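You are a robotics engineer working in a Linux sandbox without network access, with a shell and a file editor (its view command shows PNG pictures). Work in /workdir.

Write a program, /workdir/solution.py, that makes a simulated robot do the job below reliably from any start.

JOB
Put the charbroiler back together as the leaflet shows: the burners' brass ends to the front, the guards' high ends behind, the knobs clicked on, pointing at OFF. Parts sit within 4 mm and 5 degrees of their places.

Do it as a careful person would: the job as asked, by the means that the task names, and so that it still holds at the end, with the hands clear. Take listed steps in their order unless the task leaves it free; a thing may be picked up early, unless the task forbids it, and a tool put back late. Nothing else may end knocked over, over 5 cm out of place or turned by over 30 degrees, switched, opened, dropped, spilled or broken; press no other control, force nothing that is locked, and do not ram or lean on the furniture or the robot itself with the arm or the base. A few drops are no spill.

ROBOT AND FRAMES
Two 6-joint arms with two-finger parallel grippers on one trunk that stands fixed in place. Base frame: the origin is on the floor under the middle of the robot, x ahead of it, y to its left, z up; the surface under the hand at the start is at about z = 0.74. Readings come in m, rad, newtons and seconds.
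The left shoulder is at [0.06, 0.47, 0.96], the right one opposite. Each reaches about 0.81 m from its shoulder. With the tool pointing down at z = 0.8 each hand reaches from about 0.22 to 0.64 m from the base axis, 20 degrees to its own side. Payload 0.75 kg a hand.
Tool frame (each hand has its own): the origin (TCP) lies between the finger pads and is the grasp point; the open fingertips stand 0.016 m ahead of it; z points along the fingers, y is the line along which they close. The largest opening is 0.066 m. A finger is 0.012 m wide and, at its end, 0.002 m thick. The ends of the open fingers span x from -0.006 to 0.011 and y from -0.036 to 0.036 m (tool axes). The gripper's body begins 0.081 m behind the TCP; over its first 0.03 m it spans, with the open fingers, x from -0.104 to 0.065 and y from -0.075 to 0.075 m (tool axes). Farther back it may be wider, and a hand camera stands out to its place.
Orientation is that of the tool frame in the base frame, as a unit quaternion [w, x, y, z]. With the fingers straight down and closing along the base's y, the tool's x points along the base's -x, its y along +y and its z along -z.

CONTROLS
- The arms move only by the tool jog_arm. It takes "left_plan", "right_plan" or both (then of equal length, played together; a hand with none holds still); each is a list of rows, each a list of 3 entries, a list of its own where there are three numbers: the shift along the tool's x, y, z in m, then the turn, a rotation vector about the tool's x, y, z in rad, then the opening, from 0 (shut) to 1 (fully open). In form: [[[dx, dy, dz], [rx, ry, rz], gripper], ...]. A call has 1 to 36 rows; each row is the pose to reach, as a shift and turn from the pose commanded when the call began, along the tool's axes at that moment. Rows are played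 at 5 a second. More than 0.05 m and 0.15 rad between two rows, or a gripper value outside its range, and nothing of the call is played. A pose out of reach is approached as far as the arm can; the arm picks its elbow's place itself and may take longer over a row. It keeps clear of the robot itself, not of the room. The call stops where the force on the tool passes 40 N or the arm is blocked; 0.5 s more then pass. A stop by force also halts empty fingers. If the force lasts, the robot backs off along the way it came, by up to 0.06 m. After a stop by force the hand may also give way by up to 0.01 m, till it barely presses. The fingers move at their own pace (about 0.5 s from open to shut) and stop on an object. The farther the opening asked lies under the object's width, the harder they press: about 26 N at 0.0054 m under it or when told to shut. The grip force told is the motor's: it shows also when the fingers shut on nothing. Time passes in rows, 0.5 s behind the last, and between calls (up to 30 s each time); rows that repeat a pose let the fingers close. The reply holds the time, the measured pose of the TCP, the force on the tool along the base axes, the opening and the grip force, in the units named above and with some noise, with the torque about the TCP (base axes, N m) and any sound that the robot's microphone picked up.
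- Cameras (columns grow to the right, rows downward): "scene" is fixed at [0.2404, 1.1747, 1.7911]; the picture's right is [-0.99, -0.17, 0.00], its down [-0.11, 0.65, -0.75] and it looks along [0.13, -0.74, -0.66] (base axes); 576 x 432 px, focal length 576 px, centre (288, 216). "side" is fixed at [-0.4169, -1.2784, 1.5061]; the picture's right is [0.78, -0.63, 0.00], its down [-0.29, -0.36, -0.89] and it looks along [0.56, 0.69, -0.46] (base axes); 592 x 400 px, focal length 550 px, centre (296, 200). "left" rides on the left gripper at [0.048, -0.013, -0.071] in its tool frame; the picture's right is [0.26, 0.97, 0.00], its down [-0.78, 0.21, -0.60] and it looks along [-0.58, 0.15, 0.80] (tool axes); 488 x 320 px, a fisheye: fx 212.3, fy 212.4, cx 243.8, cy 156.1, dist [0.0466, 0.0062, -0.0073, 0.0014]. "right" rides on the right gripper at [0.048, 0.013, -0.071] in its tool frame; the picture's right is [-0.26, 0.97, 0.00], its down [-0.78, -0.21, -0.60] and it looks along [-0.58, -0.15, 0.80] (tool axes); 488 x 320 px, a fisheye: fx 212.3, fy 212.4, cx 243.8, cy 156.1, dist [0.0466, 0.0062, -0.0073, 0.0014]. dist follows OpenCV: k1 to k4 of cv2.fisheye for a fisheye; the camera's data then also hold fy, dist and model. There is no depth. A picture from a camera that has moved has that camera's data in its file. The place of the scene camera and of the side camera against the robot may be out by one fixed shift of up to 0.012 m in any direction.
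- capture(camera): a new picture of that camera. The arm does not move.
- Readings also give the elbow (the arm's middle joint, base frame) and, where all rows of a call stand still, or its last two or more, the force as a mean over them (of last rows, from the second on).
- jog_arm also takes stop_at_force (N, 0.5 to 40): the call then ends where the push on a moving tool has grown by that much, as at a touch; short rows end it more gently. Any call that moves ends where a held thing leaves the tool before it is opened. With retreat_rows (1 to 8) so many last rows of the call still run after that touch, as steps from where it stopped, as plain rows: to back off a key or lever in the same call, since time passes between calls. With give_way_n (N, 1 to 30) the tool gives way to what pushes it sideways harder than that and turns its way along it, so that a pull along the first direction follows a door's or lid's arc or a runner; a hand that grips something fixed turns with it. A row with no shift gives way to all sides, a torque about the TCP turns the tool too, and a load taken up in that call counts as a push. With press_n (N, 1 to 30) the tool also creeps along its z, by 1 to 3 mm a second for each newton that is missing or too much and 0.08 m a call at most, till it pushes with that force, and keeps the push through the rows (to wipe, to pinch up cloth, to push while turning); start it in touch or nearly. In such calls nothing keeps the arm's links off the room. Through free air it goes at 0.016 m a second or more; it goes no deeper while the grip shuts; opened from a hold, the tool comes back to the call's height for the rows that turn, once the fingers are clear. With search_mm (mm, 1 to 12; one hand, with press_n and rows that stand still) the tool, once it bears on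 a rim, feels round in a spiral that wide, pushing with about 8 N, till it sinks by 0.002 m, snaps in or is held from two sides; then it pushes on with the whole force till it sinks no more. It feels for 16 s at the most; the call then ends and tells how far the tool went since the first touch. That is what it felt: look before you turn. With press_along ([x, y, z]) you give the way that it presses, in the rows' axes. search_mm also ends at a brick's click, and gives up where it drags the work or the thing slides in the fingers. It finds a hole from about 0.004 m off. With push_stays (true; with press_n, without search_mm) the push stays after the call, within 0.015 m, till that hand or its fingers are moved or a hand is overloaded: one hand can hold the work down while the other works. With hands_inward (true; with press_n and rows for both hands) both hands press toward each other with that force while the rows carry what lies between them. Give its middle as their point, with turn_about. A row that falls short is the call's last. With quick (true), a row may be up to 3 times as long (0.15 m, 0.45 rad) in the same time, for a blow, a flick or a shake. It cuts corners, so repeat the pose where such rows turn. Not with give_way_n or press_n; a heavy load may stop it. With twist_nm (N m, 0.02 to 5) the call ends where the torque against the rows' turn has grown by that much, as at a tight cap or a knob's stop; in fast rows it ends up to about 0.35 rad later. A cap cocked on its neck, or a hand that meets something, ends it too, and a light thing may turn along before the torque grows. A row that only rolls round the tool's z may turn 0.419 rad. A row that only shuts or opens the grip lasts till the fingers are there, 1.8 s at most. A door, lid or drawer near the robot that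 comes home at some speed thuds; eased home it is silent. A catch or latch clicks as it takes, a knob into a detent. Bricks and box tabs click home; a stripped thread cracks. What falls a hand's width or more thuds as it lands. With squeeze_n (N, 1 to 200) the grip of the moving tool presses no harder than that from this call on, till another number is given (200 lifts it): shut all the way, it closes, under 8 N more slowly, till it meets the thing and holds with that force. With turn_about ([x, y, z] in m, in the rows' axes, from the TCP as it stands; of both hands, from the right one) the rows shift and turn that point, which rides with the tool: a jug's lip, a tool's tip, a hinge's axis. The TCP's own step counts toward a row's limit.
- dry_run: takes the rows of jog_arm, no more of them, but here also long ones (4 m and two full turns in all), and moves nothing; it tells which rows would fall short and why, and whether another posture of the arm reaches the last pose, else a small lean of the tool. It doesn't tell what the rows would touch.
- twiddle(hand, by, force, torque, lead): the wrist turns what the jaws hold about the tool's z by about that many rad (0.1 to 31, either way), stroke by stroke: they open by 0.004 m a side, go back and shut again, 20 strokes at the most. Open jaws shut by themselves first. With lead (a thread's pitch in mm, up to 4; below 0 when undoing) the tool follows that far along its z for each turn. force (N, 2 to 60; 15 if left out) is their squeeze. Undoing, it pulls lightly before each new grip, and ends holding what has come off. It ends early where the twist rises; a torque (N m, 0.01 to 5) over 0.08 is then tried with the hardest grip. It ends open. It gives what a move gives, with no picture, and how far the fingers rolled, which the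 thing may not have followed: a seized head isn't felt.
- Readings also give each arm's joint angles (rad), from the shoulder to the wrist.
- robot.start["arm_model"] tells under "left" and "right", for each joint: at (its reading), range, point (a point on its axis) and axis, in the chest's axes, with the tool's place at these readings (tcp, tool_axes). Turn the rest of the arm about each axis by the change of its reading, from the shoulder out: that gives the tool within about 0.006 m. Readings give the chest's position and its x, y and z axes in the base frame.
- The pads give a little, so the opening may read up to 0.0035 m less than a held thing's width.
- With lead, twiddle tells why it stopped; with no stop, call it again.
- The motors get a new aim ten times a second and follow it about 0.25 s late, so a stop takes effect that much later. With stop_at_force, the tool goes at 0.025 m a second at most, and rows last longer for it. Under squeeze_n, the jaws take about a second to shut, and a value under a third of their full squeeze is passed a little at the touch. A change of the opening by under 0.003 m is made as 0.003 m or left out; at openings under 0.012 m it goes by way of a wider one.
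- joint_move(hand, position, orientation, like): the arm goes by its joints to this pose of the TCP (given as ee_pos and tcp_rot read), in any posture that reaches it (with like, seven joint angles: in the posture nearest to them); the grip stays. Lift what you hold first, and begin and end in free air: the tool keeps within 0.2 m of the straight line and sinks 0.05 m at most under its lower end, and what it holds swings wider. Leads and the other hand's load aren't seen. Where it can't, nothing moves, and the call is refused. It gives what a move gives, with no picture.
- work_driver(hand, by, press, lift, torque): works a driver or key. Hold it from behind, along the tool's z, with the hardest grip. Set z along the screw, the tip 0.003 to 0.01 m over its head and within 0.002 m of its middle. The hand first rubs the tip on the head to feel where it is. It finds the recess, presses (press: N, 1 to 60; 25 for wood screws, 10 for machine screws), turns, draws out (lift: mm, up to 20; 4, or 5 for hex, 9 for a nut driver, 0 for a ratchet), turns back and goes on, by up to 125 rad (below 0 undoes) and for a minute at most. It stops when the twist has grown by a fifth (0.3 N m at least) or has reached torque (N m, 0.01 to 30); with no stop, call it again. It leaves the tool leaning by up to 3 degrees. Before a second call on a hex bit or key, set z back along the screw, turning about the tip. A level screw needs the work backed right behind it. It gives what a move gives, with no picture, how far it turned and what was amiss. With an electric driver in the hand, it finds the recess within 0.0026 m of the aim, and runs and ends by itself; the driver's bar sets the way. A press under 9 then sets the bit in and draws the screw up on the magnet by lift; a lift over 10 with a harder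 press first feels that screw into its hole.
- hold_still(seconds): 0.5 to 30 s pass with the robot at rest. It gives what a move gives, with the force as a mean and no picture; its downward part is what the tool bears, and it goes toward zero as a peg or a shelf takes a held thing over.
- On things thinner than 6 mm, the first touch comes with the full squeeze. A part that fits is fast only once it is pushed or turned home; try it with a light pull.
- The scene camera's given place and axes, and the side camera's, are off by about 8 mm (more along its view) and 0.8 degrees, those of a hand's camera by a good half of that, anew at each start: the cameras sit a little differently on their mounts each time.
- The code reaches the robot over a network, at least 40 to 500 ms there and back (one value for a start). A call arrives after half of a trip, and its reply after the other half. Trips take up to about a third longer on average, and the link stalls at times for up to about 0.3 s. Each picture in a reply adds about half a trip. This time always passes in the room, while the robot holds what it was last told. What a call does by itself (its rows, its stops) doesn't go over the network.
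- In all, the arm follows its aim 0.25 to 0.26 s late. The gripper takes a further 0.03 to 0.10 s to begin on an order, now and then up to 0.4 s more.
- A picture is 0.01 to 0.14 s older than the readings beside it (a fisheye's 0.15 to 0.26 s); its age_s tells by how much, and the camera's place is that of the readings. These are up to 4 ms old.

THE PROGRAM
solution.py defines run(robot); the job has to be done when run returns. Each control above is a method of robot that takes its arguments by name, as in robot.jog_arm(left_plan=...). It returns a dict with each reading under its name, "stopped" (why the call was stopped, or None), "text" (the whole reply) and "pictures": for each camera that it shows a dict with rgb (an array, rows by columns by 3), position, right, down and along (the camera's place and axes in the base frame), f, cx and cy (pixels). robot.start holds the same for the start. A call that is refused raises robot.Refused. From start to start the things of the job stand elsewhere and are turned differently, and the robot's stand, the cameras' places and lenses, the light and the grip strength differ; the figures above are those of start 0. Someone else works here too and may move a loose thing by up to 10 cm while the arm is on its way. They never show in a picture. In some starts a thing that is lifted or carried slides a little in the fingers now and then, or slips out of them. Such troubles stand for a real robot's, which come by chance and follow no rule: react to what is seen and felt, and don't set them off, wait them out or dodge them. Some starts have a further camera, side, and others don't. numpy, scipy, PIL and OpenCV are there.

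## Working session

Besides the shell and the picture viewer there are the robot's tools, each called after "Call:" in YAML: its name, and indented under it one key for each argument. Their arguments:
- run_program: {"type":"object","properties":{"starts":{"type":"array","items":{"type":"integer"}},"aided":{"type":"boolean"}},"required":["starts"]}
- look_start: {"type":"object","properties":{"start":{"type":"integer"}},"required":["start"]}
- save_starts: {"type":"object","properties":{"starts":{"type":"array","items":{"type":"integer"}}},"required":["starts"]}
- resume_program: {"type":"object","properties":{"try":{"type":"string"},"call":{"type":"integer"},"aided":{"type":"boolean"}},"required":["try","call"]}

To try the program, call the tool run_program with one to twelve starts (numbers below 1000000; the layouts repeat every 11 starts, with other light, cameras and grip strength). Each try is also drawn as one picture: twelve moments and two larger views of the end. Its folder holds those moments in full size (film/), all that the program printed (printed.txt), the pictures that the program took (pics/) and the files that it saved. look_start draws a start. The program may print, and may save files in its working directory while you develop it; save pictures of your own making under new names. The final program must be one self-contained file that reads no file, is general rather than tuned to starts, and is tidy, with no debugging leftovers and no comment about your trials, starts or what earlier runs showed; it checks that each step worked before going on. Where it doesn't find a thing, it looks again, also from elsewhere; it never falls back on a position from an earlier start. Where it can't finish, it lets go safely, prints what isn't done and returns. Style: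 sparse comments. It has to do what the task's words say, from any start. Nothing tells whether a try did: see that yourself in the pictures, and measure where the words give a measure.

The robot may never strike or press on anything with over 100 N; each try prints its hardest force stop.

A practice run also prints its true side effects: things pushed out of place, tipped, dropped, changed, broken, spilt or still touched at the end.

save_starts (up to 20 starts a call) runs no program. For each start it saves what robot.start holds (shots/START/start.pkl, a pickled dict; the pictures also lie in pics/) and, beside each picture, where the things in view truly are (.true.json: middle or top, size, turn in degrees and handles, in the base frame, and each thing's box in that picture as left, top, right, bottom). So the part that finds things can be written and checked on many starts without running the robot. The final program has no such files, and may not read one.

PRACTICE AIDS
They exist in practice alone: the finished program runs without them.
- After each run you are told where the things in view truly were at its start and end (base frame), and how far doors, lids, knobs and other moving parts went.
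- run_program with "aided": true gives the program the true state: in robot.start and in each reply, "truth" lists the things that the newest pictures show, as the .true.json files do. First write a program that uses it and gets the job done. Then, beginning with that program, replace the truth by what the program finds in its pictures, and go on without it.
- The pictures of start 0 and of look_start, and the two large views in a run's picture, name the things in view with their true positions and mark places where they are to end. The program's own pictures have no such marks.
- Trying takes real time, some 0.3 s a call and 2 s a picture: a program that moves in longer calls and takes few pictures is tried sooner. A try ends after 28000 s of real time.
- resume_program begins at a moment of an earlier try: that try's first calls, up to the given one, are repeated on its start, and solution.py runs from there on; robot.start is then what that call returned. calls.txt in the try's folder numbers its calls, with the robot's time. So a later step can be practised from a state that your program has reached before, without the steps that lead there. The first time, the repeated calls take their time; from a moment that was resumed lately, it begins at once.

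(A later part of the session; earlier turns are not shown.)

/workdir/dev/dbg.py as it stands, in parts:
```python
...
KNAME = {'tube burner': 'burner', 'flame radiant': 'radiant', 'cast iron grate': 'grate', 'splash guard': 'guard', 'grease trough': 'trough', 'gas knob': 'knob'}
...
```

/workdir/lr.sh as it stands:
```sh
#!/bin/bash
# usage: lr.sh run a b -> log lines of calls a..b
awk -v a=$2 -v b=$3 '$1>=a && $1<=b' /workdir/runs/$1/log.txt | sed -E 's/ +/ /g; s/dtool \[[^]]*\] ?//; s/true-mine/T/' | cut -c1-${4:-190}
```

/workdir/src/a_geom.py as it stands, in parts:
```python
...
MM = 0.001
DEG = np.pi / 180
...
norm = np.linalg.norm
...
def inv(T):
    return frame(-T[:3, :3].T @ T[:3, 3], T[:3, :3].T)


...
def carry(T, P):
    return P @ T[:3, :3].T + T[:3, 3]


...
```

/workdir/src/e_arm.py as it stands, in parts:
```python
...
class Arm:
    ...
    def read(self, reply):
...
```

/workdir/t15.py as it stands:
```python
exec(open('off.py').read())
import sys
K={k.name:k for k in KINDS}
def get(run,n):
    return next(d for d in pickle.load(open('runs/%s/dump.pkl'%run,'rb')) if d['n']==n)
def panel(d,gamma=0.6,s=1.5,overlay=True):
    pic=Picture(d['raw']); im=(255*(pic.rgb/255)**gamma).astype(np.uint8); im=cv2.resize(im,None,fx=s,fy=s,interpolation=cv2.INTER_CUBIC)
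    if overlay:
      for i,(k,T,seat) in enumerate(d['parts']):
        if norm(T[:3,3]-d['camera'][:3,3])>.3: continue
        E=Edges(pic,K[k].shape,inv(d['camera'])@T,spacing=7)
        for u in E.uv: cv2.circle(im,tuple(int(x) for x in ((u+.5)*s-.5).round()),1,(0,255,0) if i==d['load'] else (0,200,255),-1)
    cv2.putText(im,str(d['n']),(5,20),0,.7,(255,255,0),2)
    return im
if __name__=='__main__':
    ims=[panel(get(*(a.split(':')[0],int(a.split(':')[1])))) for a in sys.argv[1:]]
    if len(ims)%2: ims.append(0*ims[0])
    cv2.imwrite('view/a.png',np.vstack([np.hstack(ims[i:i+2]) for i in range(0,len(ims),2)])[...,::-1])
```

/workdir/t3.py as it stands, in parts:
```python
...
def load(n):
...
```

```bash
cd /workdir && ./lr.sh 021_start16 40 310 175 | grep -v "creep" | cut -c1-175
```

```text
 48 search 17 found; missing {} 
 48 survey {} body [505.7 21.7] -0.27 cpu 53
 48 W [14.2 5.7 0. 0. 0. 0.3] rms 0.7 true body [519.8 29.9] 0.01
 48 PLAN guard [445. 543. 740.] cost 0.4 0.1s seat 1 l p8 r0 o13 w2 t0 z0 op7.0 h50 | l p8 r0 o13 w2 t0 z0 op7.0 h42
 51 look body n90 s0.89 
 51 measure guard True n361 s0.62 d [-0.3 1. 0. 0. 0. 0.2] T [ 0.4 -1.3 -0.1] yaw -0.7
 53 look body n78 s0.93 
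 53 measure guard True n352 s0.72 d [-0.2 -0.1 0. 0. 0. -0.3] T [ 0.6 -1.2 -0.1] yaw -0.4
 58 fingers 0.0 -> 2.5 F26 moved [-0.3 0.1 0.1 -0.1 -0. -0. ]
 61 look body n90 s0.91 | load s0.58/3 d[ 0. 0.2 -0. 0.3 0. -0.1] T [ 0.5 -0.8 -0.4] yaw -0.5
 61 PLAN guard [445. 545. 789.] cost 0.2 0.1s seat 1 l p8 r0 o13 w2 t0 z0 op7.0 h42
 66 look body n1082 s0.61 | load s0.67/3 d[-0. -0.2 0. -0.3 0. 0. ] | x-10.4 y-1.9,-3.9 z44.0,43.1 T [-0.5 -1.1 0.5] yaw -0.6
 68 look body n1053 s0.64 | load s0.67/3 d[-0. -0. -0. -0. -0. -0.] | x-6.9 y-0.9,-2.0 z31.1,34.9 T [-0.3 -0.6 0.1] yaw 0.2
 71 look body n1047 s0.63 | load s0.65/3 d[-0. 0. 0. 0. 0. -0.] | x-7.3 y-0.2,-0.5 z30.2,36.8 T [-0.5 -0.4 0.6] yaw 0.0
 77 look body n1055 s0.65 | load s0.62/3 d[-0. -0. -0. 0.1 -0. -0.1] | x2.2 y-2.2,-2.2 z16.3,25.4 T [-0.6 -1. 0.2] yaw -0.0
 81 look body n1031 s0.66 | load s0.65/3 d[-0.1 0. -0.1 -0.1 -0.1 0.1] | x0.2 y0.0,0.3 z17.6,23.6 T [-0. -0.2 0.5] yaw -0.1
 83 look body n1028 s0.64 | load s0.66/3 d[ 0. 0. 0. 0. 0. -0.1] | x0.4 y0.2,-0.2 z4.1,10.7 T [-0.2 -0.1 0.7] yaw 0.1
 89 look body n1152 s0.61 
 89 measure guard True n291 s0.63 d [-0.3 -1. 1.4 -2.1 0.3 -0.2] T [ 0.3 -1.2 0.7] yaw 0.2
 89 SITS guard [-0.3 -1. 0. 0. 0. -0.2] T [0.5 0.3 2.1] yaw 0.2
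 89 PLAN guard [428. 663. 740.] cost 2.9 0.2s seat 0 l p0 r0 o12 w2 t0 z0 op7.0 h50 | l p0 r0 o12 w2 t0 z0 op7.0 h50 | r p24 r0 o14 w2 t0 z0 op7.0 h50 | r p24 r0 o14 w2 t0 z0 
 93 look body n28 s0.89 
 93 measure guard True n336 s0.71 d [ 0. 0.4 0. 0. 0. -0.3] T [ 0.3 -0.8 -0.1] yaw 0.1
 95 look body n25 s0.89 
 95 measure guard True n328 s0.69 d [-0. -0.2 0. 0. 0. -0.1] T [ 0.4 -0.6 -0.1] yaw 0.2
 100 fingers 0.0 -> 2.5 F26 moved [ 0.1 0.1 0. -0.2 0.2 -0. ]
 103 look body n25 s0.90 | load s0.61/3 d[ 0. 0.2 -0. 0.4 0. -0. ] T [ 0.7 -0.3 -0.7] yaw 0.5
 103 PLAN guard [428. 663. 790.] cost 2.9 0.2s seat 0 l p-0 r0 o12 w2 t0 z0 op7.0 h50 | r p24 r0 o14 w2 t0 z0 op7.0 h50 | r p24 r0 o14 w2 t0 z0 op7.0 h42
 107 look body n1097 s0.68 | load s0.63/3 d[ 0. -0.1 0. 0.1 0. 0. ] | x1.0 y1.2,0.5 z48.0,49.1 T [ 1.3 -0. 0.8] yaw 0.1
 109 look body n1011 s0.62 | load s0.59/3 d[ 0.1 0. 0.1 0.1 0. -0.1] | x1.5 y0.4,2.0 z7.5,8.0 T [ 0.8 -0.5 0.7] yaw -0.4
 115 look body n1076 s0.66 
 115 measure guard True n329 s0.65 d [ 2. -0.6 0. 0. 0. -0.2] T [-0.8 0.4 0.4] yaw 0.2
 115 PLAN guard [296. 25. 820.] cost 0.4 0.1s seat 0 r p24 r0 o14 w2 t0 z0 op7.0 h50 | r p24 r0 o14 w2 t0 z0 op7.0 h42
 119 look body n653 s0.70 
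 119 measure guard True n434 s0.50 d [-0.7 0.5 0. 0. 0. -0.3] T [-0.1 -0.1 0.4] yaw 0.6
 121 look body n611 s0.71 
 121 measure guard True n435 s0.51 d [ 0.1 -0.2 0. 0. 0. 0.1] T [-0.2 0.1 0.4] yaw 0.4
 128 fingers 0.0 -> 2.5 F26 moved [ 0.1 0.4 -0.1 -0. 0. -0.2]
 131 look body n605 s0.72 | load s0.51/12 d[-0. -0. -0.1 0.1 -0. 0.3] T [-0.6 -0.2 1.7] yaw 0.7
 131 PLAN guard [294. 24. 866.] cost 0.0 0.1s seat 0 r p24 r0 o14 w2 t0 z0 op7.0 h42
 136 look body n957 s0.60 | load s0.58/3 d[-0. -0.1 -0.1 0.1 -0. 0.1] | x-10.2 y-0.5,-3.2 z40.9,40.8 T [-0.6 0.9 -0.8] yaw 0.6
 138 look body n987 s0.61 | load s0.49/12 d[ 0. -0. -0. -0. -0. 0.] | x-6.5 y-0.3,-0.6 z28.6,35.0 T [-0.4 1.4 -0.7] yaw 0.0
 143 look body n1021 s0.61 | load s0.56/3 d[ 0. 0. -0. -0.1 -0. 0.1] | x1.4 y-0.8,-0.5 z14.8,21.3 T [-0.3 0.5 -0.9] yaw -0.1
 145 look body n1019 s0.62 | load s0.54/3 d[ 0. 0. -0.1 -0.3 -0. 0.1] | x2.6 y-0.2,-0.6 z8.0,15.2 T [-0.3 0.5 -0.5] yaw 0.1
 151 look body n1221 s0.56 
 151 measure guard True n330 s0.61 d [ 0.9 0.6 2.9 2.1 -0.1 -0.1] T [ 0.3 1.8 -0.8] yaw 0.1
 151 SITS guard [ 0.9 0.6 0. 0. 0. -0.1] T [0.3 0.3 2.1] yaw 0.1
 151 PLAN trough [ 681. -556. 740.] cost 3.0 0.2s seat 0 r p8 r0 o0 w1 t-22 z2 op7.0 h50 | r p8 r0 o0 w1 t0 z0 op7.0 h46
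 155 look body n0 s0.00 
 155 measure trough True n330 s0.54 d [-0.5 -2.1 0. 0. 0. 0.4] T [ 1.5 1.6 -0.1] yaw -0.5
 157 look body n0 s0.00 
 157 measure trough True n345 s0.47 d [-0.3 0.4 0. 0. 0. -0.1] T [ 1.8 1.2 -0.1] yaw -0.4
 164 fingers 0.0 -> 2.5 F26 moved [ 0. 0. 0.2 -0. -0.1 -0.1]
 167 look body n0 s0.00 | load s0.45/12 d[ 0.6 -0.3 -5.7 -0.3 2. 0. ] T [0.4 1.2 1.8] yaw -1.1
 167 PLAN trough [ 691. -557. 796.] cost 0.5 0.1s seat 0 r p6 r-0 o0 w1 t0 z0 op3.5 h46
 170 look body n261 s0.79 | load s0.62/3 d[-0.4 -0.2 -1.8 -0.5 -1.9 0.4] | x-0.4 y-0.1,-3.1 z51.2,45.1 T [ 2. -0.7 1.1] yaw 0.9
 175 look body n238 s0.74 | load s0.67/3 d[ 0.2 -0.1 -0.1 0. -0. 0.1] | x0.9 y-0.1,0.4 z26.3,28.6 T [ 1.5 -1.4 1.8] yaw 0.8
 177 look body n231 s0.72 | load s0.66/3 d[ 0. -0. -0. -0. -0.1 0.1] | x0.1 y0.9,-0.4 z23.9,24.9 T [ 2.1 -1.5 1.8] yaw 0.4
 179 look body n256 s0.65 | load s0.61/3 d[-1.3 0. -1.1 -0.5 -0.8 -0.2] | x1.0 y-0.9,-0.7 z18.1,17.5 T [ 3.1 -1.6 0.4] yaw -0.1
 181 look body n263 s0.70 | load s0.62/3 d[ 0.3 -0. 1. 0.2 1.8 0.1] | x1.0 y1.9,2.1 z19.2,23.9 T [ 2.6 -1.2 1.7] yaw 0.9
 184 look body n261 s0.69 | load s0.62/3 d[ 0. 0. 0. 0.1 -0.1 0. ] | x-0.1 y1.4,1.7 z25.2,25.3 T [ 2.3 -1.5 1. ] yaw 0.9
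 186 look body n258 s0.69 | load s0.59/3 d[ 0. -0. -0.1 -0.3 2.3 -0.1] | x1.3 y0.3,0.5 z9.4,20.1 T [ 2. -1.7 1.5] yaw 0.9
 188 look body n230 s0.68 | load s0.64/3 d[ 0.3 0. 0.2 0.1 -0.6 0.1] | x-1.6 y-1.0,-1.4 z23.8,22.8 T [ 1.6 -1.7 1.9] yaw 0.1
 190 look body n300 s0.64 | load s0.51/12 d[ 0.7 -0.1 -0.5 -0. -0.2 0.2] | x-1.3 y-0.9,-2.3 z14.0,13.6 T [ 1.4 -1.4 0.4] yaw 0.4
 196 look body n880 s0.63 
 196 measure trough True n340 s0.63 d [ 2.1 0.7 20.6 -0.6 -0.6 0. ] T [ -1.8 -4.1 -20.4] yaw -0.0
 198 look body n453 s0.64 
 198 measure trough True n298 s0.57 d [-0.1 -2.2 -0.9 -0.4 0.4 -0.5] T [ 0.2 -1.1 1.1] yaw 0.5
 198 SITS trough [-0.1 -2.2 0. 0. 0. -0.5] T [ 0.3 -1. 0.2] yaw 0.5
 198 PLAN knob [ 380. -513. 740.] cost 0.0 0.1s seat 0 r p8 r0 o-0 w11 t0 z0 op7.0 h50 | r p8 r0 o-0 w11 t0 z0 op7.0 h25
 202 look body n0 s0.00 
 202 measure knob True n198 s0.70 d [0. 0.3 0. 0. 0. 2.7] T [ 0.7 0.4 -0.3] yaw -2.1
 204 look body n0 s0.00 
 204 measure knob True n189 s0.81 d [ 0. 0.1 0. 0. 0. -0.2] T [ 0.6 0.3 -0.3] yaw -1.9
 208 fingers 0.0 -> 11.0 F26 moved [ 1.5 0.4 -0.2 -0.1 0.4 -0. ]
 211 look body n0 s0.00 | load s0.75/3 d[-1.7 -0.2 -0.4 0.6 -1.3 -0.1] T [ 0.7 1. -0.5] yaw -0.5
 211 PLAN knob [ 381. -514. 792.] cost 0.0 0.1s seat 0 r p9 r1 o-2 w11 t0 z0 op7.0 h25
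 213 look body n576 s0.65 | load s0.71/3 d[-0. 0.1 -0.4 0.2 0.3 0.3] | x-0.7 y-2.5,-2.7 z28.4,28.1 T [ 0.9 0.2 -0.1] yaw -0.6
 218 look body n535 s0.64 | load s0.72/3 d[ 0.1 0. -0.4 -0.1 0. 0.1] | x-1.0 y0.1,0.2 z13.5,13.2 T [ 0.3 0.4 -0.2] yaw -0.2
 221 look body n538 s0.65 | load s0.71/3 d[ 0. 0. 0.1 -0. -0.1 0. ] | x-0.6 y0.1,0.2 z13.5,13.2 T [ 0.8 0.4 -0.2] yaw -0.1
 222 !! jog_arm stopped in row 4 (right hand): it sank and bears again, or is held from two sides; the commanded pose is now the measured one right joints allow a turn about t
 223 look body n511 s0.64 | load s0.72/3 d[-0.1 -0. 0. 0.4 0.9 0.1] | x-0.6 y0.4,0.1 z1.4,1.0 T [0.8 0.4 0. ] yaw 0.3
 229 look body n730 s0.62 
 229 measure knob True n191 s0.67 d [-0.4 0.2 0.7 0.3 0.6 0.4] T [0.6 0.5 0.5] yaw -0.4
 229 SITS knob [-0.4 0.2 0. 0. 0. 0.4] T [0.8 0.4 1.2] yaw -0.4
 229 PLAN knob [ 316. -556. 740.] cost 0.8 0.1s seat 2 r p0 r0 o0 w11 t0 z0 op7.0 h50 | r p0 r0 o0 w11 t0 z0 op7.0 h25
 232 look body n0 s0.00 
 232 measure knob True n194 s0.77 d [ 1. -0.3 0. 0. 0. 4.6] T [ 0.4 0.4 -0.3] yaw 1.1
 234 look body n0 s0.00 
 234 measure knob True n189 s0.77 d [-0.1 0.3 0. 0. 0. -0. ] T [ 0.5 0.1 -0.3] yaw 1.2
 239 fingers 0.0 -> 11.0 F26 moved [-0.6 0.1 -0.4 0.1 -0. 0.1]
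 242 look body n13 s0.99 | load s0.79/3 d[-1.1 -0. 0. -0.5 1.5 0. ] T [-0.5 0.1 -0.5] yaw 1.2
 242 PLAN knob [ 322. -555. 793.] cost 0.4 0.1s seat 2 r p-2 r-0 o-1 w11 t0 z0 op7.0 h25
 245 look body n774 s0.65 | load s0.72/3 d[ 0.1 -0. -0.3 0.3 -0.2 0.1] | x-0.8 y-2.3,-2.4 z26.8,26.7 T [0.2 0.5 0.5] yaw 0.2
 250 look body n760 s0.63 | load s0.74/3 d[-0. -0. 0. 0.1 -0. 0.1] | x-0.2 y-1.1,-1.2 z13.2,13.2 T [ 0.6 0.2 -0. ] yaw 0.2
 253 look body n749 s0.63 | load s0.73/3 d[-0.1 -0. 0.2 0.1 0.1 0.1] | x-0.2 y-0.2,-0.3 z12.9,12.9 T [0.6 0.4 0.3] yaw 0.1
 254 !! jog_arm stopped in row 4 (right hand): it sank and bears again, or is held from two sides; the commanded pose is now the measured one right joints allow a turn about t
 255 look body n702 s0.57 | load s0.76/3 d[-0. -0. -0.3 1.2 2. -0.2] | x-0.5 y0.1,0.3 z1.1,0.1 T [0.5 0.1 0.6] yaw -0.3
 261 look body n927 s0.61 
 261 measure knob True n172 s0.73 d [-0.5 -0.1 0.9 -0.9 0.4 -1.4] T [0.7 0. 0.3] yaw 1.4
 261 SITS knob [-0.5 -0.1 0. 0. 0. -1.5] T [0.9 0.3 1.2] yaw 1.4
 261 PLAN knob [ 521. -497. 740.] cost 3.1 0.3s seat 1 r p0 r0 o0 w11 t0 z0 op7.0 h50 | r p0 r0 o0 w11 t0 z0 op7.0 h50 | l p8 r0 o0 w11 t0 z0 op7.0 h50 | l p8 r0 o0 w11 t0 z0 
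 265 look body n0 s0.00 
 265 measure knob True n203 s0.74 d [0.4 0.3 0. 0. 0. 8.9] true: none near
 267 look body n0 s0.00 
 267 measure knob True n226 s0.75 d [0. 0.1 0. 0. 0. 0.4] true: none near
 270 fingers 0.0 -> 11.0 F26 moved [ 0.4 0.7 0.4 -0. 0. -0. ]
 273 look body n0 s0.00 | load s0.71/3 d[-0.8 -0.1 -1.3 -0.4 1.6 0.2] true: none near
 273 PLAN knob [ 521. -498. 789.] cost 3.1 0.2s seat 1 r p-2 r-0 o-1 w11 t0 z0 op7.0 h50 | l p8 r0 o0 w11 t0 z0 op7.0 h50 | l p8 r0 o0 w11 t0 z0 op7.0 h25
 276 look body n798 s0.64 | load s0.70/3 d[-0. 0.1 -0.2 0.1 0.3 0.1] | x1.1 y1.9,2.0 z51.7,51.6 true: none near
 279 look body n657 s0.63 | load s0.74/3 d[-0.1 -0.1 0.2 0.1 0.1 -0.1] | x-1.0 y-1.0,-1.1 z7.3,7.0 T [ -8.8 -48.9 -6. ] yaw 0.2
 284 look body n946 s0.59 
 284 measure knob True n167 s0.65 d [-1.3 -0.7 0. 0. 0. 0.3] T [ -8.8 -49.1 1.2] yaw -0.4
 284 PLAN knob [282. -28. 820.] cost 0.0 0.2s seat 1 l p8 r0 o0 w11 t0 z0 op7.0 h50 | l p8 r0 o0 w11 t0 z0 op7.0 h25
 288 look body n380 s0.69 
 288 measure knob True n164 s0.61 d [ 1.6 0.3 0. 0. 0. -1.9] T [ -8.8 -49.7 1.2] yaw 1.5
 290 look body n289 s0.64 
 290 measure knob True n188 s0.61 d [-0.1 0.1 0. 0. 0. 0.5] T [ -9.1 -49.7 1.2] yaw 1.0
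 294 fingers 0.0 -> 11.0 F26 moved [ 0.2 0.4 0. -0.2 -0. -0.1]
 297 look body n439 s0.65 | load s0.70/3 d[0.3 0.1 0.5 0.5 0.6 0.1] true: none near
 297 PLAN knob [286. -29. 872.] cost 0.0 0.1s seat 1 l p7 r0 o-0 w11 t0 z0 op7.0 h25
 299 look body n236 s0.71 | load s0.61/3 d[ 0.6 -0. -0.9 0.4 -2.3 0. ] | x-0.8 y1.1,1.0 z29.1,27.8 true: none near
 301 look body n195 s0.68 | load s0.66/3 d[-0. 0. 0.1 0.4 -0.3 -0.1] | x0.3 y0.5,0.6 z15.7,15.4 true: none near
 302 !! jog_arm stopped in row 4 (left hand): it sank and bears again, or is held from two sides; the commanded pose is now the measured one left joints allow a turn about the
 303 look body n142 s0.65 | load s0.63/3 d[-0. 0. -0.1 0.3 -1.4 0. ] | x-0.1 y0.2,0.2 z1.9,0.8 true: none near
 309 look body n338 s0.67 
 309 measure knob True n195 s0.62 d [ 0. 0.1 0.7 0.8 0.4 -0.2] true: none near
 309 SITS knob [ 0. 0.1 0. 0. 0. -0.2] true: none near
 310 END sim 669 s cpu 92 s
```

```bash
cd /workdir && grep '!!' runs/021_start16/log.txt; sed -n '220,226p' runs/021_start16/calls.txt | cut -c1-600; ./lr.sh 021_start13 48 465 175 | grep -v "creep" | cut -c1-165 | head -110
```

```text
 222 !! jog_arm stopped in row 4 (right hand): it sank and bears again, or is held from two sides; the commanded pose is now the measured one right joints allow a turn about the tool's z of: [2.094, -4.014] / the right tool went since the first touch: [-0.0014, -0.0018, -0.0121] / heard: snap / stopped in row 4 (right hand): it sank and bears again, or is held from two sides; the commanded pose is now the measured one
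 254 !! jog_arm stopped in row 4 (right hand): it sank and bears again, or is held from two sides; the commanded pose is now the measured one right joints allow a turn about the tool's z of: [1.745, -4.189] / the right tool went since the first touch: [-0.0007, -0.0021, -0.0121] / heard: snap / stopped in row 4 (right hand): it sank and bears again, or is held from two sides; the commanded pose is now the measured one
 302 !! jog_arm stopped in row 4 (left hand): it sank and bears again, or is held from two sides; the commanded pose is now the measured one left joints allow a turn about the tool's z of: [1.047, -4.887] / the left tool went since the first touch: [0.0002, 0.0003, -0.0012] / heard: snap / stopped in row 4 (left hand): it sank and bears again, or is held from two sides; the commanded pose is now the measured one
220 478.7 s jog_arm
221 478.8 s capture
222 489.4 s jog_arm
223 489.5 s capture
224 492.1 s jog_arm
225 494.2 s jog_arm
226 496.2 s jog_arm
 48 search 17 found; missing {} 
 48 survey {} body [573.3 -21.6] -0.16 cpu 50
 48 W [-3.9 0.3 0. 0. 0. 0.1] rms 0.7 true body [569.5 -19.9] -0.02
 48 PLAN guard [478. 628. 740.] cost 0.9 0.1s seat 1 l p32 r0 o15 w2 t0 z0 op7.0 h50 | l p32 r0 o15 w2 t0 z0 op7.0 h42
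 51 look body n0 s0.00 
 51 measure guard True n463 s0.63 d [-0.6 1. 0. 0. 0. -0.2] T [ 0.5 -0.1 -0.1] yaw 0.5
 53 look body n0 s0.00 
 53 measure guard True n462 s0.70 d [0.2 0.3 0. 0. 0. 0. ] T [ 0.4 -0.4 -0.1] yaw 0.5
 57 fingers 0.0 -> 2.5 F28 moved [-0.1 0.3 -0.1 -0.1 -0. -0. ]
 60 look body n0 s0.00 | load s0.59/3 d[-0. -0.1 -0.1 -0.1 -0. -0.1] T [ 0.6 -0.8 -0.4] yaw -0.4
 60 PLAN guard [480. 627. 789.] cost 0.2 0.1s seat 1 l p32 r-0 o15 w2 t0 z0 op7.0 h42
 64 look body n1098 s0.59 | load s0.66/3 d[-0. 0.1 -0.2 0. -0.1 0.2] | x-13.3 y3.0,1.9 z38.4,35.8 T [1.3 0.2 0. ] yaw 0.2
 68 look body n1094 s0.58 | load s0.67/3 d[ 0. 0. -0. 0. -0. 0.] | x-6.5 y0.0,1.1 z28.9,36.4 T [ 1.1 -0.6 -0.5] yaw -0.2
 72 look body n1126 s0.59 | load s0.63/3 d[-0. 0. -0. 0.2 -0. -0.1] | x0.9 y0.7,0.8 z17.1,23.2 T [ 1.5 -0.5 -0.1] yaw 0.0
 74 look body n1134 s0.59 | load s0.62/3 d[ 0. -0. 0. 0. 0. -0.1] | x1.5 y0.3,-0.3 z5.0,12.8 T [1.1 0.1 0.2] yaw 0.2
 80 look body n1384 s0.54 
 80 measure guard True n468 s0.67 d [ 0.7 0.6 2.4 0.2 -0.2 -0.1] T [ 0.9 -0.3 -0.3] yaw 0.1
 80 SITS guard [ 0.7 0.6 0. 0. 0. -0.1] T [ 0.8 -0.5 2.1] yaw 0.1
 80 PLAN guard [472. 496. 740.] cost 3.3 0.2s seat 0 l p16 r0 o10 w2 t0 z0 op7.0 h50 | l p16 r0 o10 w2 t0 z0 op7.0 h50 | r p-32 r0 o15 w2 t0 z0 op7.0 h50 | r p-32 r0
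 84 look body n0 s0.00 
 84 measure guard True n387 s0.62 d [-0.3 -0.6 0. 0. 0. -0.4] T [ 0.5 0.5 -0.1] yaw -0.4
 86 look body n0 s0.00 
 86 measure guard True n403 s0.70 d [ 0.1 -0.2 0. 0. 0. -0. ] T [ 0.4 0.7 -0.1] yaw -0.4
 92 fingers 0.0 -> 2.5 F27 moved [-0. 0.1 -0.1 -0. -0. -0. ]
 95 look body n0 s0.00 | load s0.70/3 d[-0. -0. -0. 0.3 -0. 0.3] T [ 0.2 0.6 -0.6] yaw 0.1
 95 PLAN guard [474. 495. 791.] cost 3.1 0.2s seat 0 l p16 r0 o10 w2 t0 z0 op7.0 h50 | r p-32 r0 o15 w2 t0 z0 op7.0 h50 | r p-32 r0 o15 w2 t0 z0 op7.0 h42
 98 look body n475 s0.61 | load s0.51/12 d[ 0. 0.2 -0. 0.1 -0. -0. ] | x0.3 y0.4,1.6 z47.8,48.6 T [-0.3 -0.7 0.2] yaw -0.2
 100 look body n395 s0.62 | load s0.51/3 d[-0. -0. 0. 0.3 -0. 0.4] | x0.5 y-0.8,-0.2 z6.8,7.8 T [-0.5 -0.5 0.1] yaw -0.1
 106 look body n504 s0.63 
 106 measure guard True n394 s0.57 d [-1.2 -0.3 0. 0. 0. -0. ] T [ 0. -0.2 0.4] yaw 0.0
 106 PLAN guard [364. -22. 820.] cost 0.6 0.1s seat 0 r p-32 r0 o15 w2 t0 z0 op7.0 h50 | r p-32 r0 o15 w2 t0 z0 op7.0 h42
 110 look body n1042 s0.59 
 110 measure guard True n224 s0.47 d [ 7.5 0.2 0. 0. 0. 178.4] T [7.5 0.6 0.4] yaw -178.4
 110 PLAN guard [363. -15. 820.] cost 3.6 0.3s seat 0 r p0 r0 o12 w2 t0 z0 op7.0 h50 | r p0 r0 o12 w2 t0 z0 op7.0 h50 | r p24 r0 o14 w2 t0 z0 op7.0 h50 | r p24 r0 o1
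 113 look body n639 s0.65 
 113 measure guard True n311 s0.47 d [ -0.2 0.2 0. -0. -0. -178.7] T [-7.7 -0.3 0.4] yaw 0.3
 113 PLAN guard [364. -14. 820.] cost 0.6 0.1s seat 0 r p24 r0 o14 w2 t0 z0 op7.0 h50 | r p24 r0 o14 w2 t0 z0 op7.0 h42
 116 look body n716 s0.66 
 116 measure guard True n440 s0.45 d [-7.6 -0.1 0. 0. 0. 0.4] T [-0.1 -0.2 0.4] yaw -0.1
 118 look body n613 s0.69 
 118 measure guard True n437 s0.46 d [ 0.3 -0.4 0. 0. 0. -0.1] T [-0.3 0.2 0.4] yaw -0.0
 121 fingers 0.0 -> 2.5 F28 moved [-0.1 0.2 0.3 -0. 0. -0.1]
 124 look body n692 s0.65 | load s0.39/12 d[-0. -0.1 -0.1 0.6 -0. 0.3] T [ 0.1 -0.4 1.7] yaw 0.0
 124 PLAN guard [363. -23. 868.] cost 0.3 0.1s seat 0 r p24 r1 o14 w2 t0 z0 op7.0 h42
 129 look body n1072 s0.51 | load s0.56/3 d[-0. 0.1 -0.1 -0.3 -0. 0.1] | x-13.3 y-0.8,-0.9 z41.1,39.3 T [ 1.6 1.3 -0.1] yaw 0.1
 132 look body n1055 s0.52 | load s0.56/3 d[-0. -0. -0.1 -0. -0. 0. ] | x-6.4 y0.7,0.4 z29.6,37.6 T [ 1.2 1.4 -0.5] yaw 0.1
 136 look body n1077 s0.53 | load s0.54/3 d[ 0. -0.1 -0. -0.2 -0. 0.1] | x2.7 y0.5,-0.1 z16.2,22.5 T [-0.1 1.5 0.8] yaw 0.1
 138 look body n1095 s0.53 | load s0.57/3 d[ 0. -0. -0. -0.3 0. -0. ] | x3.4 y0.7,0.2 z9.5,18.0 T [-0.5 1.3 0.4] yaw 0.1
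 141 look body n1056 s0.53 | load s0.50/12 d[ 0. -0. -0.1 0.2 -0. -0. ] | x1.8 y1.4,2.1 z15.7,25.1 T [0.3 1.3 0.7] yaw -0.1
 143 look body n1108 s0.53 | load s0.53/3 d[ 0. -0. -0. -0.1 0. -0. ] | x2.9 y2.0,2.1 z9.5,18.2 T [0.1 0.7 0.3] yaw 0.0
 146 look body n1055 s0.55 | load s0.54/3 d[ 0. -0. -0. 0.1 0. 0. ] | x1.4 y-1.7,-2.0 z16.4,23.7 T [0.3 0.7 1.1] yaw 0.1
 148 look body n1100 s0.55 | load s0.51/3 d[ 0. 0. 0. -0. 0. -0.2] | x2.0 y-2.1,-1.4 z7.6,16.5 T [-0. 0.8 0.1] yaw -0.1
 151 look body n1086 s0.54 | load s0.54/3 d[ 0. -0. -0. 0. -0. 0.] | x1.2 y-0.1,-0.1 z14.5,22.2 T [-0.5 0.7 -0.2] yaw 0.0
 153 look body n1112 s0.53 | load s0.55/3 d[ 0. 0.1 -0. -0.1 -0. 0. ] | x0.5 y0.3,0.5 z11.3,16.8 T [-0. 1.2 0.1] yaw -0.0
 153 TROUBLE a guard keeps catching on its seat
 154 PLAN guard [ 573. -180. 942.] cost 0.2 0.1s seat 0 r p24 r0 o15 w2 t0 z0 op7.0 h42
 156 look body n1046 s0.52 | load s0.54/3 d[ 0. -0. -0. 0.1 0. 0. ] | x-12.7 y-1.3,0.2 z41.9,41.9 T [0.3 1.3 0.2] yaw -0.3
 159 look body n1071 s0.51 | load s0.54/3 d[ 0. -0. -0. 0.1 0. 0. ] | x-7.1 y-0.6,-1.2 z29.6,36.5 T [0.8 0.7 0.1] yaw 0.1
 163 look body n1079 s0.53 | load s0.53/3 d[ 0. 0. -0. -0.1 0. -0.1] | x2.1 y-0.8,-0.5 z16.4,22.6 T [0.4 1.3 0.6] yaw -0.0
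 165 look body n1078 s0.54 | load s0.55/3 d[ 0. 0. -0. -0.4 0. 0.1] | x3.6 y1.0,0.4 z9.2,18.5 T [-0.6 1. 0.3] yaw 0.2
 170 look body n1076 s0.54 | load s0.52/3 d[ 0. -0. -0.1 0.4 -0. 0. ] | x0.8 y1.1,1.4 z15.3,20.0 T [0.5 1.5 0.4] yaw -0.1
 172 look body n1054 s0.55 | load s0.52/3 d[ 0. 0. -0.1 0. -0. -0. ] | x1.4 y1.4,1.9 z18.8,25.1 T [0.1 1.3 0.1] yaw -0.1
 174 look body n1075 s0.54 | load s0.57/3 d[ 0. 0. -0. -0.4 0. -0. ] | x3.0 y2.5,2.7 z9.2,18.9 T [0.1 1.4 0.1] yaw -0.0
 179 look body n1073 s0.54 | load s0.53/3 d[ 0. -0. -0. 0.3 0. -0. ] | x0.3 y-2.4,-0.9 z15.4,23.3 T [-0.5 1.3 -0.3] yaw -0.3
 181 look body n1132 s0.56 | load s0.54/3 d[ 0. 0. -0. -0. 0. 0.1] | x2.8 y-1.0,-0.8 z6.9,14.9 T [ 0. 1.5 -0.8] yaw -0.0
 187 look body n1171 s0.49 
 187 measure guard True n437 s0.58 d [-1.1 -1.1 7.5 0.5 -2.9 0.2] T [ 2.7 1.1 -5.4] yaw -0.1
 189 look body n809 s0.48 
 189 measure guard True n288 s0.65 d [ 1.1 -0.4 0.9 2.2 0.1 0.2] T [-1.6 1.7 1.3] yaw -0.2
 189 SITS guard [ 1.1 -0.4 0. 0. 0. 0.2] T [-1.5 0.1 2.1] yaw -0.2
 189 PLAN trough [ 664. -639. 740.] cost 0.9 0.1s seat 0 r p-24 r0 o1 w1 t0 z0 op7.0 h50 | r p-24 r0 o1 w1 t0 z0 op7.0 h46
 193 look body n0 s0.00 
 193 measure trough True n340 s0.56 d [ 8.8 -0.9 0. 0. 0. -0.8] T [-7.7 1.1 -0.1] yaw 0.6
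 193 PLAN trough [ 673. -640. 740.] cost 1.0 0.2s seat 0 r p-24 r0 o1 w1 t0 z0 op7.0 h50 | r p-24 r0 o1 w1 t0 z0 op7.0 h46
 196 look body n0 s0.00 
 196 measure trough True n339 s0.60 d [ 1.8 -0.6 0. 0. 0. 0.1] T [-9.5 1.8 -0.1] yaw 0.5
 198 look body n0 s0.00 
 198 measure trough True n340 s0.48 d [-0.8 -1.2 0. 0. 0. 0.8] T [-8.7 3.1 -0.1] yaw -0.3
 203 fingers 0.0 -> 2.5 F27 moved [ 0.1 -0.1 -0. 0. 0. 0. ]
 206 look body n0 s0.00 | load s0.42/12 d[-8.6 0.5 -0.3 -0.8 1. 0.1] T [-15.6 -0.1 -2. ] yaw -0.2
 206 PLAN trough [ 683. -643. 798.] cost 0.0 0.2s seat 0 r p-25 r-1 o-7 w1 t0 z0 op7.0 h46
 209 look body n762 s0.55 | load s0.53/3 d[-1.1 -0.3 -1.4 1. -2.1 -0.2] | x-0.8 y-2.7,-3.8 z42.3,49.5 T [-16.6 -0.7 -1.7] yaw -0.7
 214 look body n687 s0.56 | load s0.48/3 d[ 2. -0.2 0.8 0.9 2.1 0.2] | x-1.7 y0.8,-1.5 z26.0,20.0 T [-14.1 -0.7 0.2] yaw 0.7
 217 look body n704 s0.61 | load s0.47/3 d[ 0.8 -0.2 -0.3 0.2 -0.2 0.1] | x-1.5 y0.4,-0.1 z24.9,23.9 T [-13.7 -0.6 0.8] yaw 0.2
 221 look body n700 s0.58 | load s0.52/3 d[-2. -0.1 -1.6 -0.9 -2.6 -0.3] | x2.8 y-1.0,0.8 z20.3,29.4 T [-15. 0. -1.6] yaw -0.5
 223 look body n696 s0.57 | load s0.46/3 d[2.3 0. 1.3 0.6 2.9 0.2] | x-3.1 y-0.1,-1.0 z26.4,19.5 T [-13.8 -0.3 1.2] yaw 0.3
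 225 look body n624 s0.51 | load s0.47/3 d[ 1.5 -0.5 0.1 0.5 3.4 -0.1] | x-2.3 y-1.6,-2.1 z20.1,7.1 T [-12.2 0.2 2.6] yaw 0.2
 228 look body n632 s0.59 | load s0.45/3 d[-0.6 -0.1 -0.2 -0.4 0.3 0. ] | x1.5 y1.4,1.6 z24.3,23.7 T [-12.7 0.1 1.2] yaw -0.0
 230 look body n501 s0.53 | load s0.47/3 d[ 0.8 -0.3 -0.1 0.7 3.3 -0. ] | x-0.4 y0.0,-0.3 z19.6,6.7 T [-12.1 0.5 2.1] yaw 0.1
 230 TROUBLE a trough keeps catching on its seat
 231 PLAN trough [409. -21. 859.] cost 0.0 0.1s seat 0 r p-32 r2 o-3 w1 t0 z0 op7.0 h46
 233 look body n650 s0.61 | load s0.48/3 d[-0.1 0.1 0. -0.5 0.5 0. ] | x-0.4 y-0.1,1.9 z46.9,44.8 T [-11.9 -0.2 1.4] yaw 0.4
 236 look body n591 s0.58 | load s0.47/3 d[ 0.1 -0.1 0.1 -0.1 -0.1 0.1] | x-0.3 y0.6,-0.2 z23.8,24.4 T [-11.8 0.3 1.1] yaw 0.3
 238 look body n474 s0.58 | load s0.45/3 d[-0.4 -0.1 -0.3 0.2 2.1 0. ] | x0.3 y-1.0,-1.5 z19.5,13.5 T [-12.1 0.7 1.7] yaw 0.2
 241 look body n517 s0.57 | load s0.47/3 d[ 0.2 -0.1 0.4 -0.1 0.6 0.1] | x0.9 y2.0,1.9 z24.2,21.6 T [-12.3 0.5 1.3] yaw 0.0
 243 look body n421 s0.60 | load s0.46/3 d[-0. -0. -0.4 0.5 1.3 0. ] | x2.0 y0.6,0.2 z20.1,17.7 T [-11.4 1. 1.3] yaw 0.1
 246 look body n574 s0.58 | load s0.49/3 d[ 0. -0.1 0.3 -0.5 0. 0.1] | x1.4 y-2.0,-1.8 z24.7,22.7 T [-11.7 0.5 1.5] yaw -0.0
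 248 look body n460 s0.52 | load s0.47/3 d[ 0.2 -0.1 -0.2 0.2 2.5 0.1] | x1.0 y-2.3,-2.4 z19.8,9.6 T [-11.2 0.9 1.5] yaw 0.1
 250 look body n453 s0.59 | load s0.48/3 d[-0.5 0.1 0.1 -0.3 0.1 0. ] | x3.2 y0.7,0.2 z24.3,24.1 T [-11.4 1.1 1. ] yaw 0.2
 252 look body n346 s0.59 | load s0.49/3 d[-0.2 -0. -0.2 0.4 1.1 -0. ] | x4.7 y-0.3,-0.8 z20.3,17.9 T [-12.1 0.9 1.1] yaw 0.2
 252 TROUBLE a trough keeps catching on its seat
 253 PLAN trough [408. -16. 864.] cost 0.0 0.1s seat 0 r p-40 r1 o-3 w1 t0 z0 op7.0 h46
 255 look body n600 s0.60 | load s0.52/3 d[-0. -0. 0.4 -0.5 -0.2 -0. ] | x-0.3 y-1.3,-0.1 z43.2,43.9 T [-11.8 1.4 0.6] yaw 0.7
 257 look body n481 s0.62 | load s0.49/3 d[-0.2 -0. 0.3 -0. -0.1 -0.1] | x0.6 y-0.6,-0.4 z21.6,22.6 T [-12.6 1.2 1.1] yaw -0.0
 259 look body n390 s0.60 | load s0.49/3 d[ 0.1 -0.3 -0. 0.5 1.2 -0. ] | x0.6 y-1.3,-1.6 z20.0,17.5 T [-12.1 1.9 1.5] yaw 0.1
 261 look body n446 s0.58 | load s0.49/3 d[-0.3 -0.2 0.2 -0.8 0. -0.1] | x1.3 y0.1,2.2 z24.1,23.3 T [-12.6 1.7 1.5] yaw 0.4
 264 look body n446 s0.56 | load s0.46/3 d[-0.1 -0. 0.1 -0.2 -0.1 -0. ] | x0.9 y1.2,2.3 z23.5,23.1 T [-13.1 1.2 1.9] yaw -0.3
 266 look body n322 s0.61 | load s0.50/3 d[-0.2 -0.1 0.1 0.5 0.7 -0. ] | x2.2 y-0.4,-0.7 z19.7,17.5 T [-13.6 2.1 1.6] yaw 0.1
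 271 look body n401 s0.59 | load s0.47/3 d[-0.1 -0.1 0.4 -0.4 0. -0. ] | x1.9 y-1.4,-0.5 z22.9,20.3 T [-13.3 1.6 1.6] yaw -0.2
 274 look body n472 s0.58 | load s0.48/3 d[-0.3 -0. 0.3 -0.1 0. -0. ] | x2.1 y-2.4,-2.1 z23.8,22.8 T [-14.4 2. 1.9] yaw -0.1
```

```bash
cd /workdir && python3 t15.py 021_start13:193 021_start13:198 021_start13:206 021_start13:217 021_start16:177 021_start16:196; ./lr.sh 021_start13 64 74 | grep creep; ./lr.sh 021_start13 129 138 | grep creep;  ./lr.sh 021_start16 68 83 | grep creep; ./lr.sh 021_start16 138 145 | grep creep
```

```text
 67 creep err [ 0.2 0.2 -0.3] [-0.3 -0.1 0.2]
 69 creep err [-5.1 -2.3 -1.5] [0.3 0.2 0. ]
 71 creep err [-0.5 0.5 0.2] [ 0.2 0.2 -0.2]
 73 creep err [0.2 0.2 0.3] [-0.1 -0.2 -0.1]
 131 creep err [0.8 0.8 0.5] [ 0.5 -0.3 -0.1]
 133 creep err [-4.1 4. 1.6] [0. 0.2 0.2]
 135 creep err [ 0.5 0. -0.8] [-0. 0.1 0.1]
 137 creep err [1.5 0.9 4.9] [ 0.3 -0.4 -0.1]
 70 creep err [-0.3 -0.5 0.3] [-0.1 0.1 -0. ]
 72 creep err [-5.3 -2.6 0.2] [-0.2 0.5 -0. ]
 76 creep err [ 0.9 -1.9 0.9] [-0.7 -0.5 -0.1]
 80 creep err [-0.6 0.2 0.4] [-0.4 0.1 0.1]
 82 creep err [-0.7 0. -1.2] [-0.5 0.1 -0.1]
 139 creep err [-4.5 2.8 2. ] [-0.1 0.4 -0.6]
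 142 creep err [-0.3 -0.5 -1.7] [-0. 0. 0.2]
 144 creep err [ 0.8 -0.3 2.7] [ 0.4 -0.1 0. ]
```

View /workdir/view/a.png

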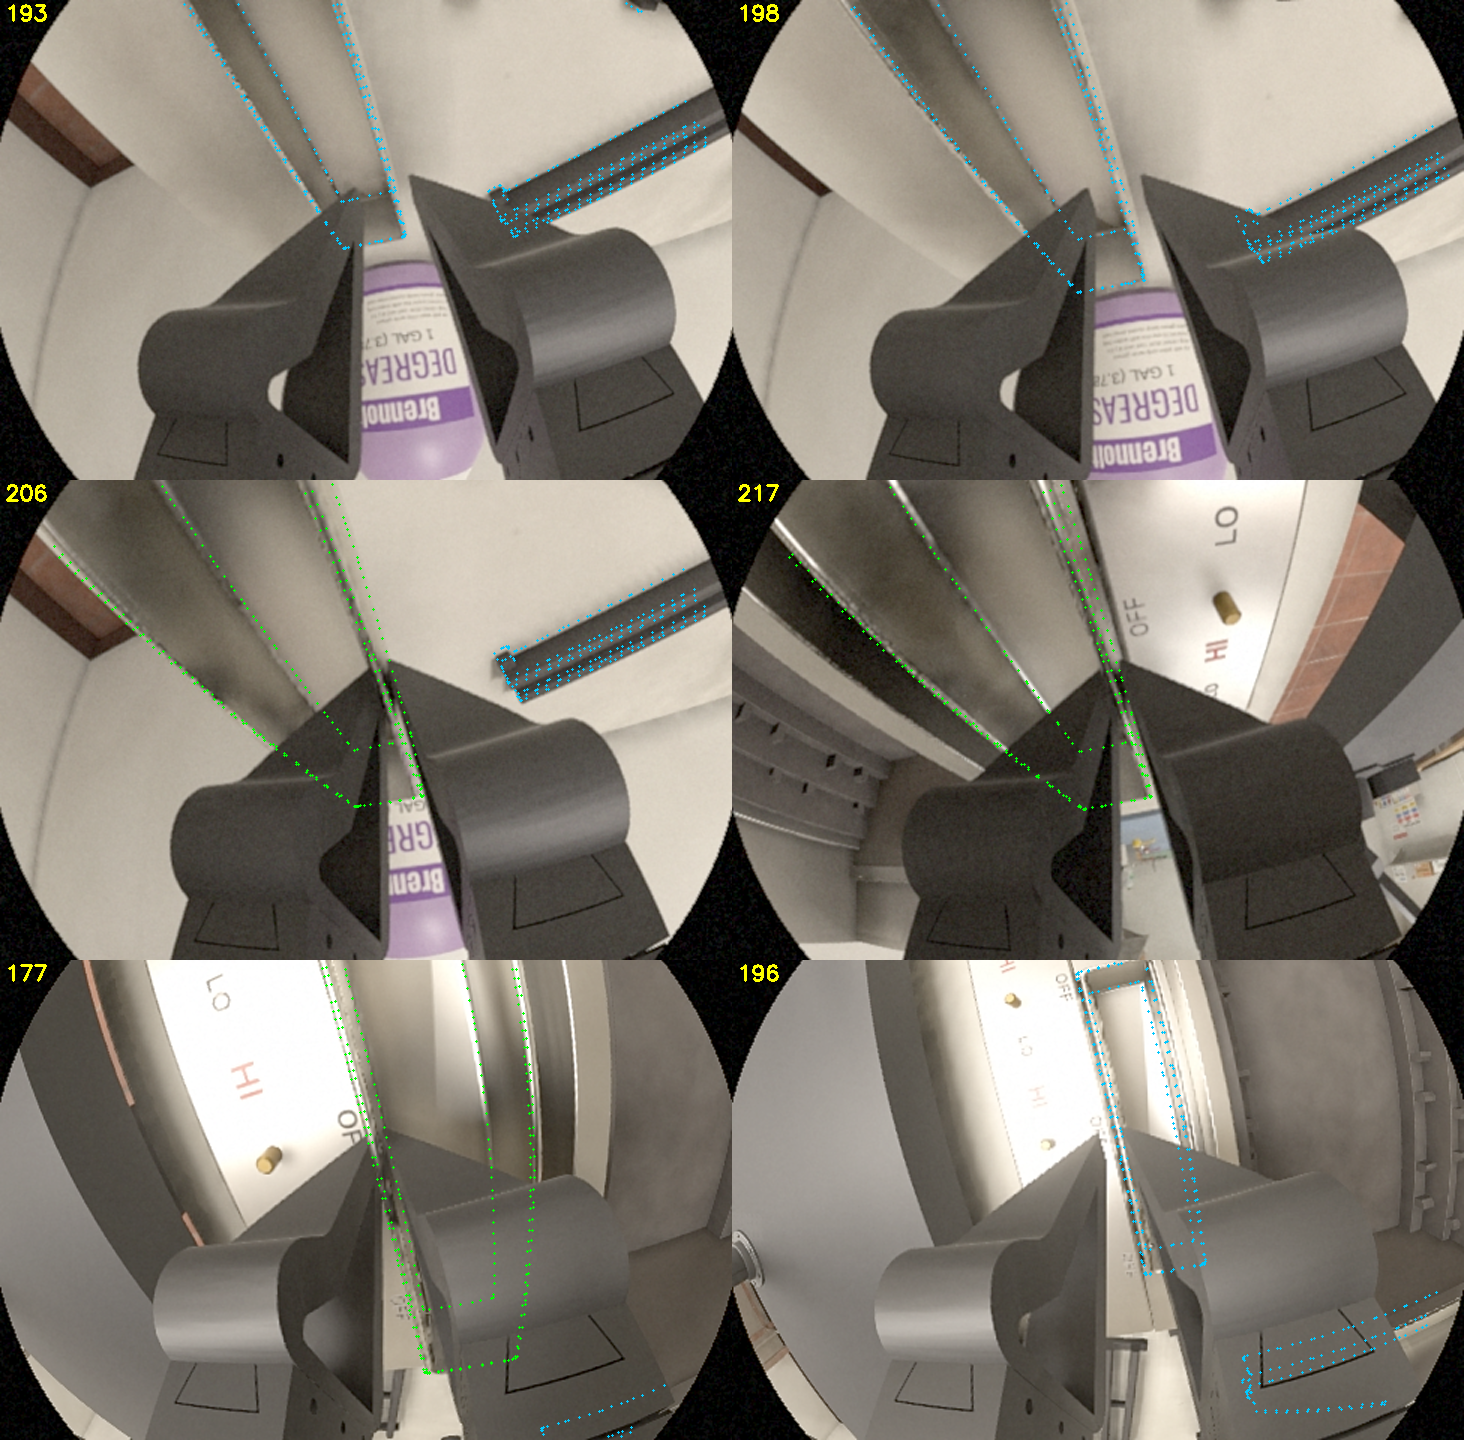

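```bash
cd /workdir && cat > t24.py <<'EOF'
exec(open('t15.py').read().split("if __name__")[0])
np.set_printoptions(precision=1,suppress=True,linewidth=200)
run,name,a,b=sys.argv[1],sys.argv[2],int(sys.argv[3]),int(sys.argv[4])
for d in pickle.load(open('runs/%s/dump.pkl'%run,'rb')):
    if d['load'] is not None and d['parts'][d['load']][0]==name and a<=d['n']<=b:
        T=d['parts'][d['load']][1]
        ts=[t for t in d['truth'] if KNAME.get(t['name'])==name]
        if not ts: continue
        t=min(ts,key=lambda t:norm(np.array(t['centre'])-T[:3,3]))
        B=d['W']@d['body']; rel=inv(d['body'])@T
        print(d['n'],'true foot/top',(np.array(t['foot_top_z'])-.74)/MM,'centre',carry(inv(B),np.array(t['centre']))/MM,'yaw',t['yaw'],'tilt',t.get('tilt'),'| mine',rel[:3,3]/MM,Rotation.from_matrix(rel[:3,:3]).as_euler('xyz')/DEG)
EOF
python3 t24.py 021_start13 guard 64 75;python3 t24.py 021_start13 guard 129 182; python3 t24.py 021_start16 guard 136 146
```

```text
64 true foot/top [178. 265.] centre [-11.5 160.9 222. ] yaw -90.0 tilt 1 | mine [-13.3 161.2 180.9] [ 0.8  0.5 -0.2]
68 true foot/top [173. 261.] centre [ -6.5 158.9 217. ] yaw -90.0 tilt 1 | mine [ -6.5 159.3 176.4] [-0.2 -1.6  0.2]
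72 true foot/top [163. 246.] centre [  1.5 158.9 205. ] yaw -90.0 tilt 0 | mine [  0.9 159.6 164. ] [ 0.2 -1.3  0. ]
74 true foot/top [152. 235.] centre [  1.5 158.9 194. ] yaw -90.0 tilt 0 | mine [  1.5 158.8 152.7] [-0.1 -1.7 -0.1]
129 true foot/top [184. 267.] centre [ -11.4 -158.1  225. ] yaw -90.0 tilt 1 | mine [ -13.3 -159.6  184. ] [-0.3  0.4 -0. ]
132 true foot/top [173. 264.] centre [  -6.4 -157.1  218. ] yaw -90.0 tilt 2 | mine [  -6.4 -158.2  177.4] [ 0.4 -1.7 -0.1]
136 true foot/top [163. 246.] centre [   1.6 -157.1  205. ] yaw -90.0 tilt 0 | mine [   2.7 -158.6  163.1] [-0.1 -1.4 -0.1]
138 true foot/top [158. 240.] centre [   1.6 -157.1  199. ] yaw -90.0 tilt 0 | mine [   3.4 -158.4  157.6] [-0.  -1.8 -0.1]
141 true foot/top [164. 247.] centre [   0.6 -156.1  206. ] yaw -90.0 tilt 1 | mine [   1.8 -157.1  164.2] [ 0.4 -2.   0.2]
143 true foot/top [158. 240.] centre [   1.6 -156.1  199. ] yaw -90.0 tilt 0 | mine [   2.9 -156.7  157.6] [ 0.  -1.9  0. ]
146 true foot/top [164. 247.] centre [   0.6 -160.1  206. ] yaw -90.0 tilt 0 | mine [   1.4 -160.6  163.8] [ 0.2 -1.6 -0.1]
148 true foot/top [155. 239.] centre [   0.6 -160.1  197. ] yaw -90.0 tilt 1 | mine [   2.  -160.6  155.9] [ 0.3 -1.9  0.1]
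151 true foot/top [161. 245.] centre [  -0.4 -158.1  203. ] yaw -90.0 tilt 0 | mine [   1.2 -158.9  162.2] [-0.1 -1.6  0. ]
153 true foot/top [158. 240.] centre [  -0.4 -157.1  199. ] yaw -90.0 tilt 1 | mine [   0.5 -158.4  157.8] [-0.3 -1.2  0. ]
156 true foot/top [183. 270.] centre [ -12.4 -158.1  227. ] yaw -90.0 tilt 1 | mine [ -12.7 -159.3  185.7] [ 0.  -0.   0.3]
159 true foot/top [176. 259.] centre [  -7.4 -159.1  218. ] yaw -90.0 tilt 0 | mine [  -7.1 -159.7  176.9] [ 0.1 -1.5 -0.1]
163 true foot/top [164. 246.] centre [   1.6 -158.1  205. ] yaw -90.0 tilt 0 | mine [   2.1 -159.5  163.3] [-0.1 -1.3  0.1]
165 true foot/top [158. 240.] centre [   1.6 -157.1  199. ] yaw -90.0 tilt 0 | mine [   3.6 -158.1  157.6] [-0.  -2.  -0.1]
170 true foot/top [159. 246.] centre [   0.6 -156.1  203. ] yaw -90.0 tilt 1 | mine [   0.8 -157.5  161.5] [ 0.1 -1.   0.1]
172 true foot/top [164. 250.] centre [   0.6 -156.1  207. ] yaw -90.0 tilt 1 | mine [   1.4 -157.1  165.8] [ 0.4 -1.3  0.1]
174 true foot/top [158. 240.] centre [   1.6 -155.1  199. ] yaw -90.0 tilt 0 | mine [   3.  -156.2  157.9] [ 0.5 -2.1  0.1]
179 true foot/top [162. 246.] centre [  -1.4 -159.1  204. ] yaw -90.0 tilt 0 | mine [   0.3 -160.5  163.2] [-0.1 -1.7  0.3]
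181 true foot/top [153. 237.] centre [   1.6 -158.1  195. ] yaw -90.0 tilt 0 | mine [   2.8 -159.7  154.7] [-0.2 -1.7  0. ]
136 true foot/top [184. 267.] centre [ -10.9 -159.9  225. ] yaw -90.0 tilt 0 | mine [ -10.2 -160.7  184.7] [ 0.1  0.  -0.6]
138 true foot/top [172. 260.] centre [  -7.9 -157.9  216. ] yaw -90.0 tilt 1 | mine [  -6.5 -159.3  175.6] [-0.  -1.4 -0.1]
143 true foot/top [159. 246.] centre [   0.1 -158.9  202. ] yaw -90.0 tilt 1 | mine [   1.4 -159.5  161.9] [-0.1 -1.4  0.1]
145 true foot/top [152. 240.] centre [   1.1 -158.9  196. ] yaw -90.0 tilt 1 | mine [   2.6 -159.2  155.4] [ 0.2 -1.6 -0.1]
```

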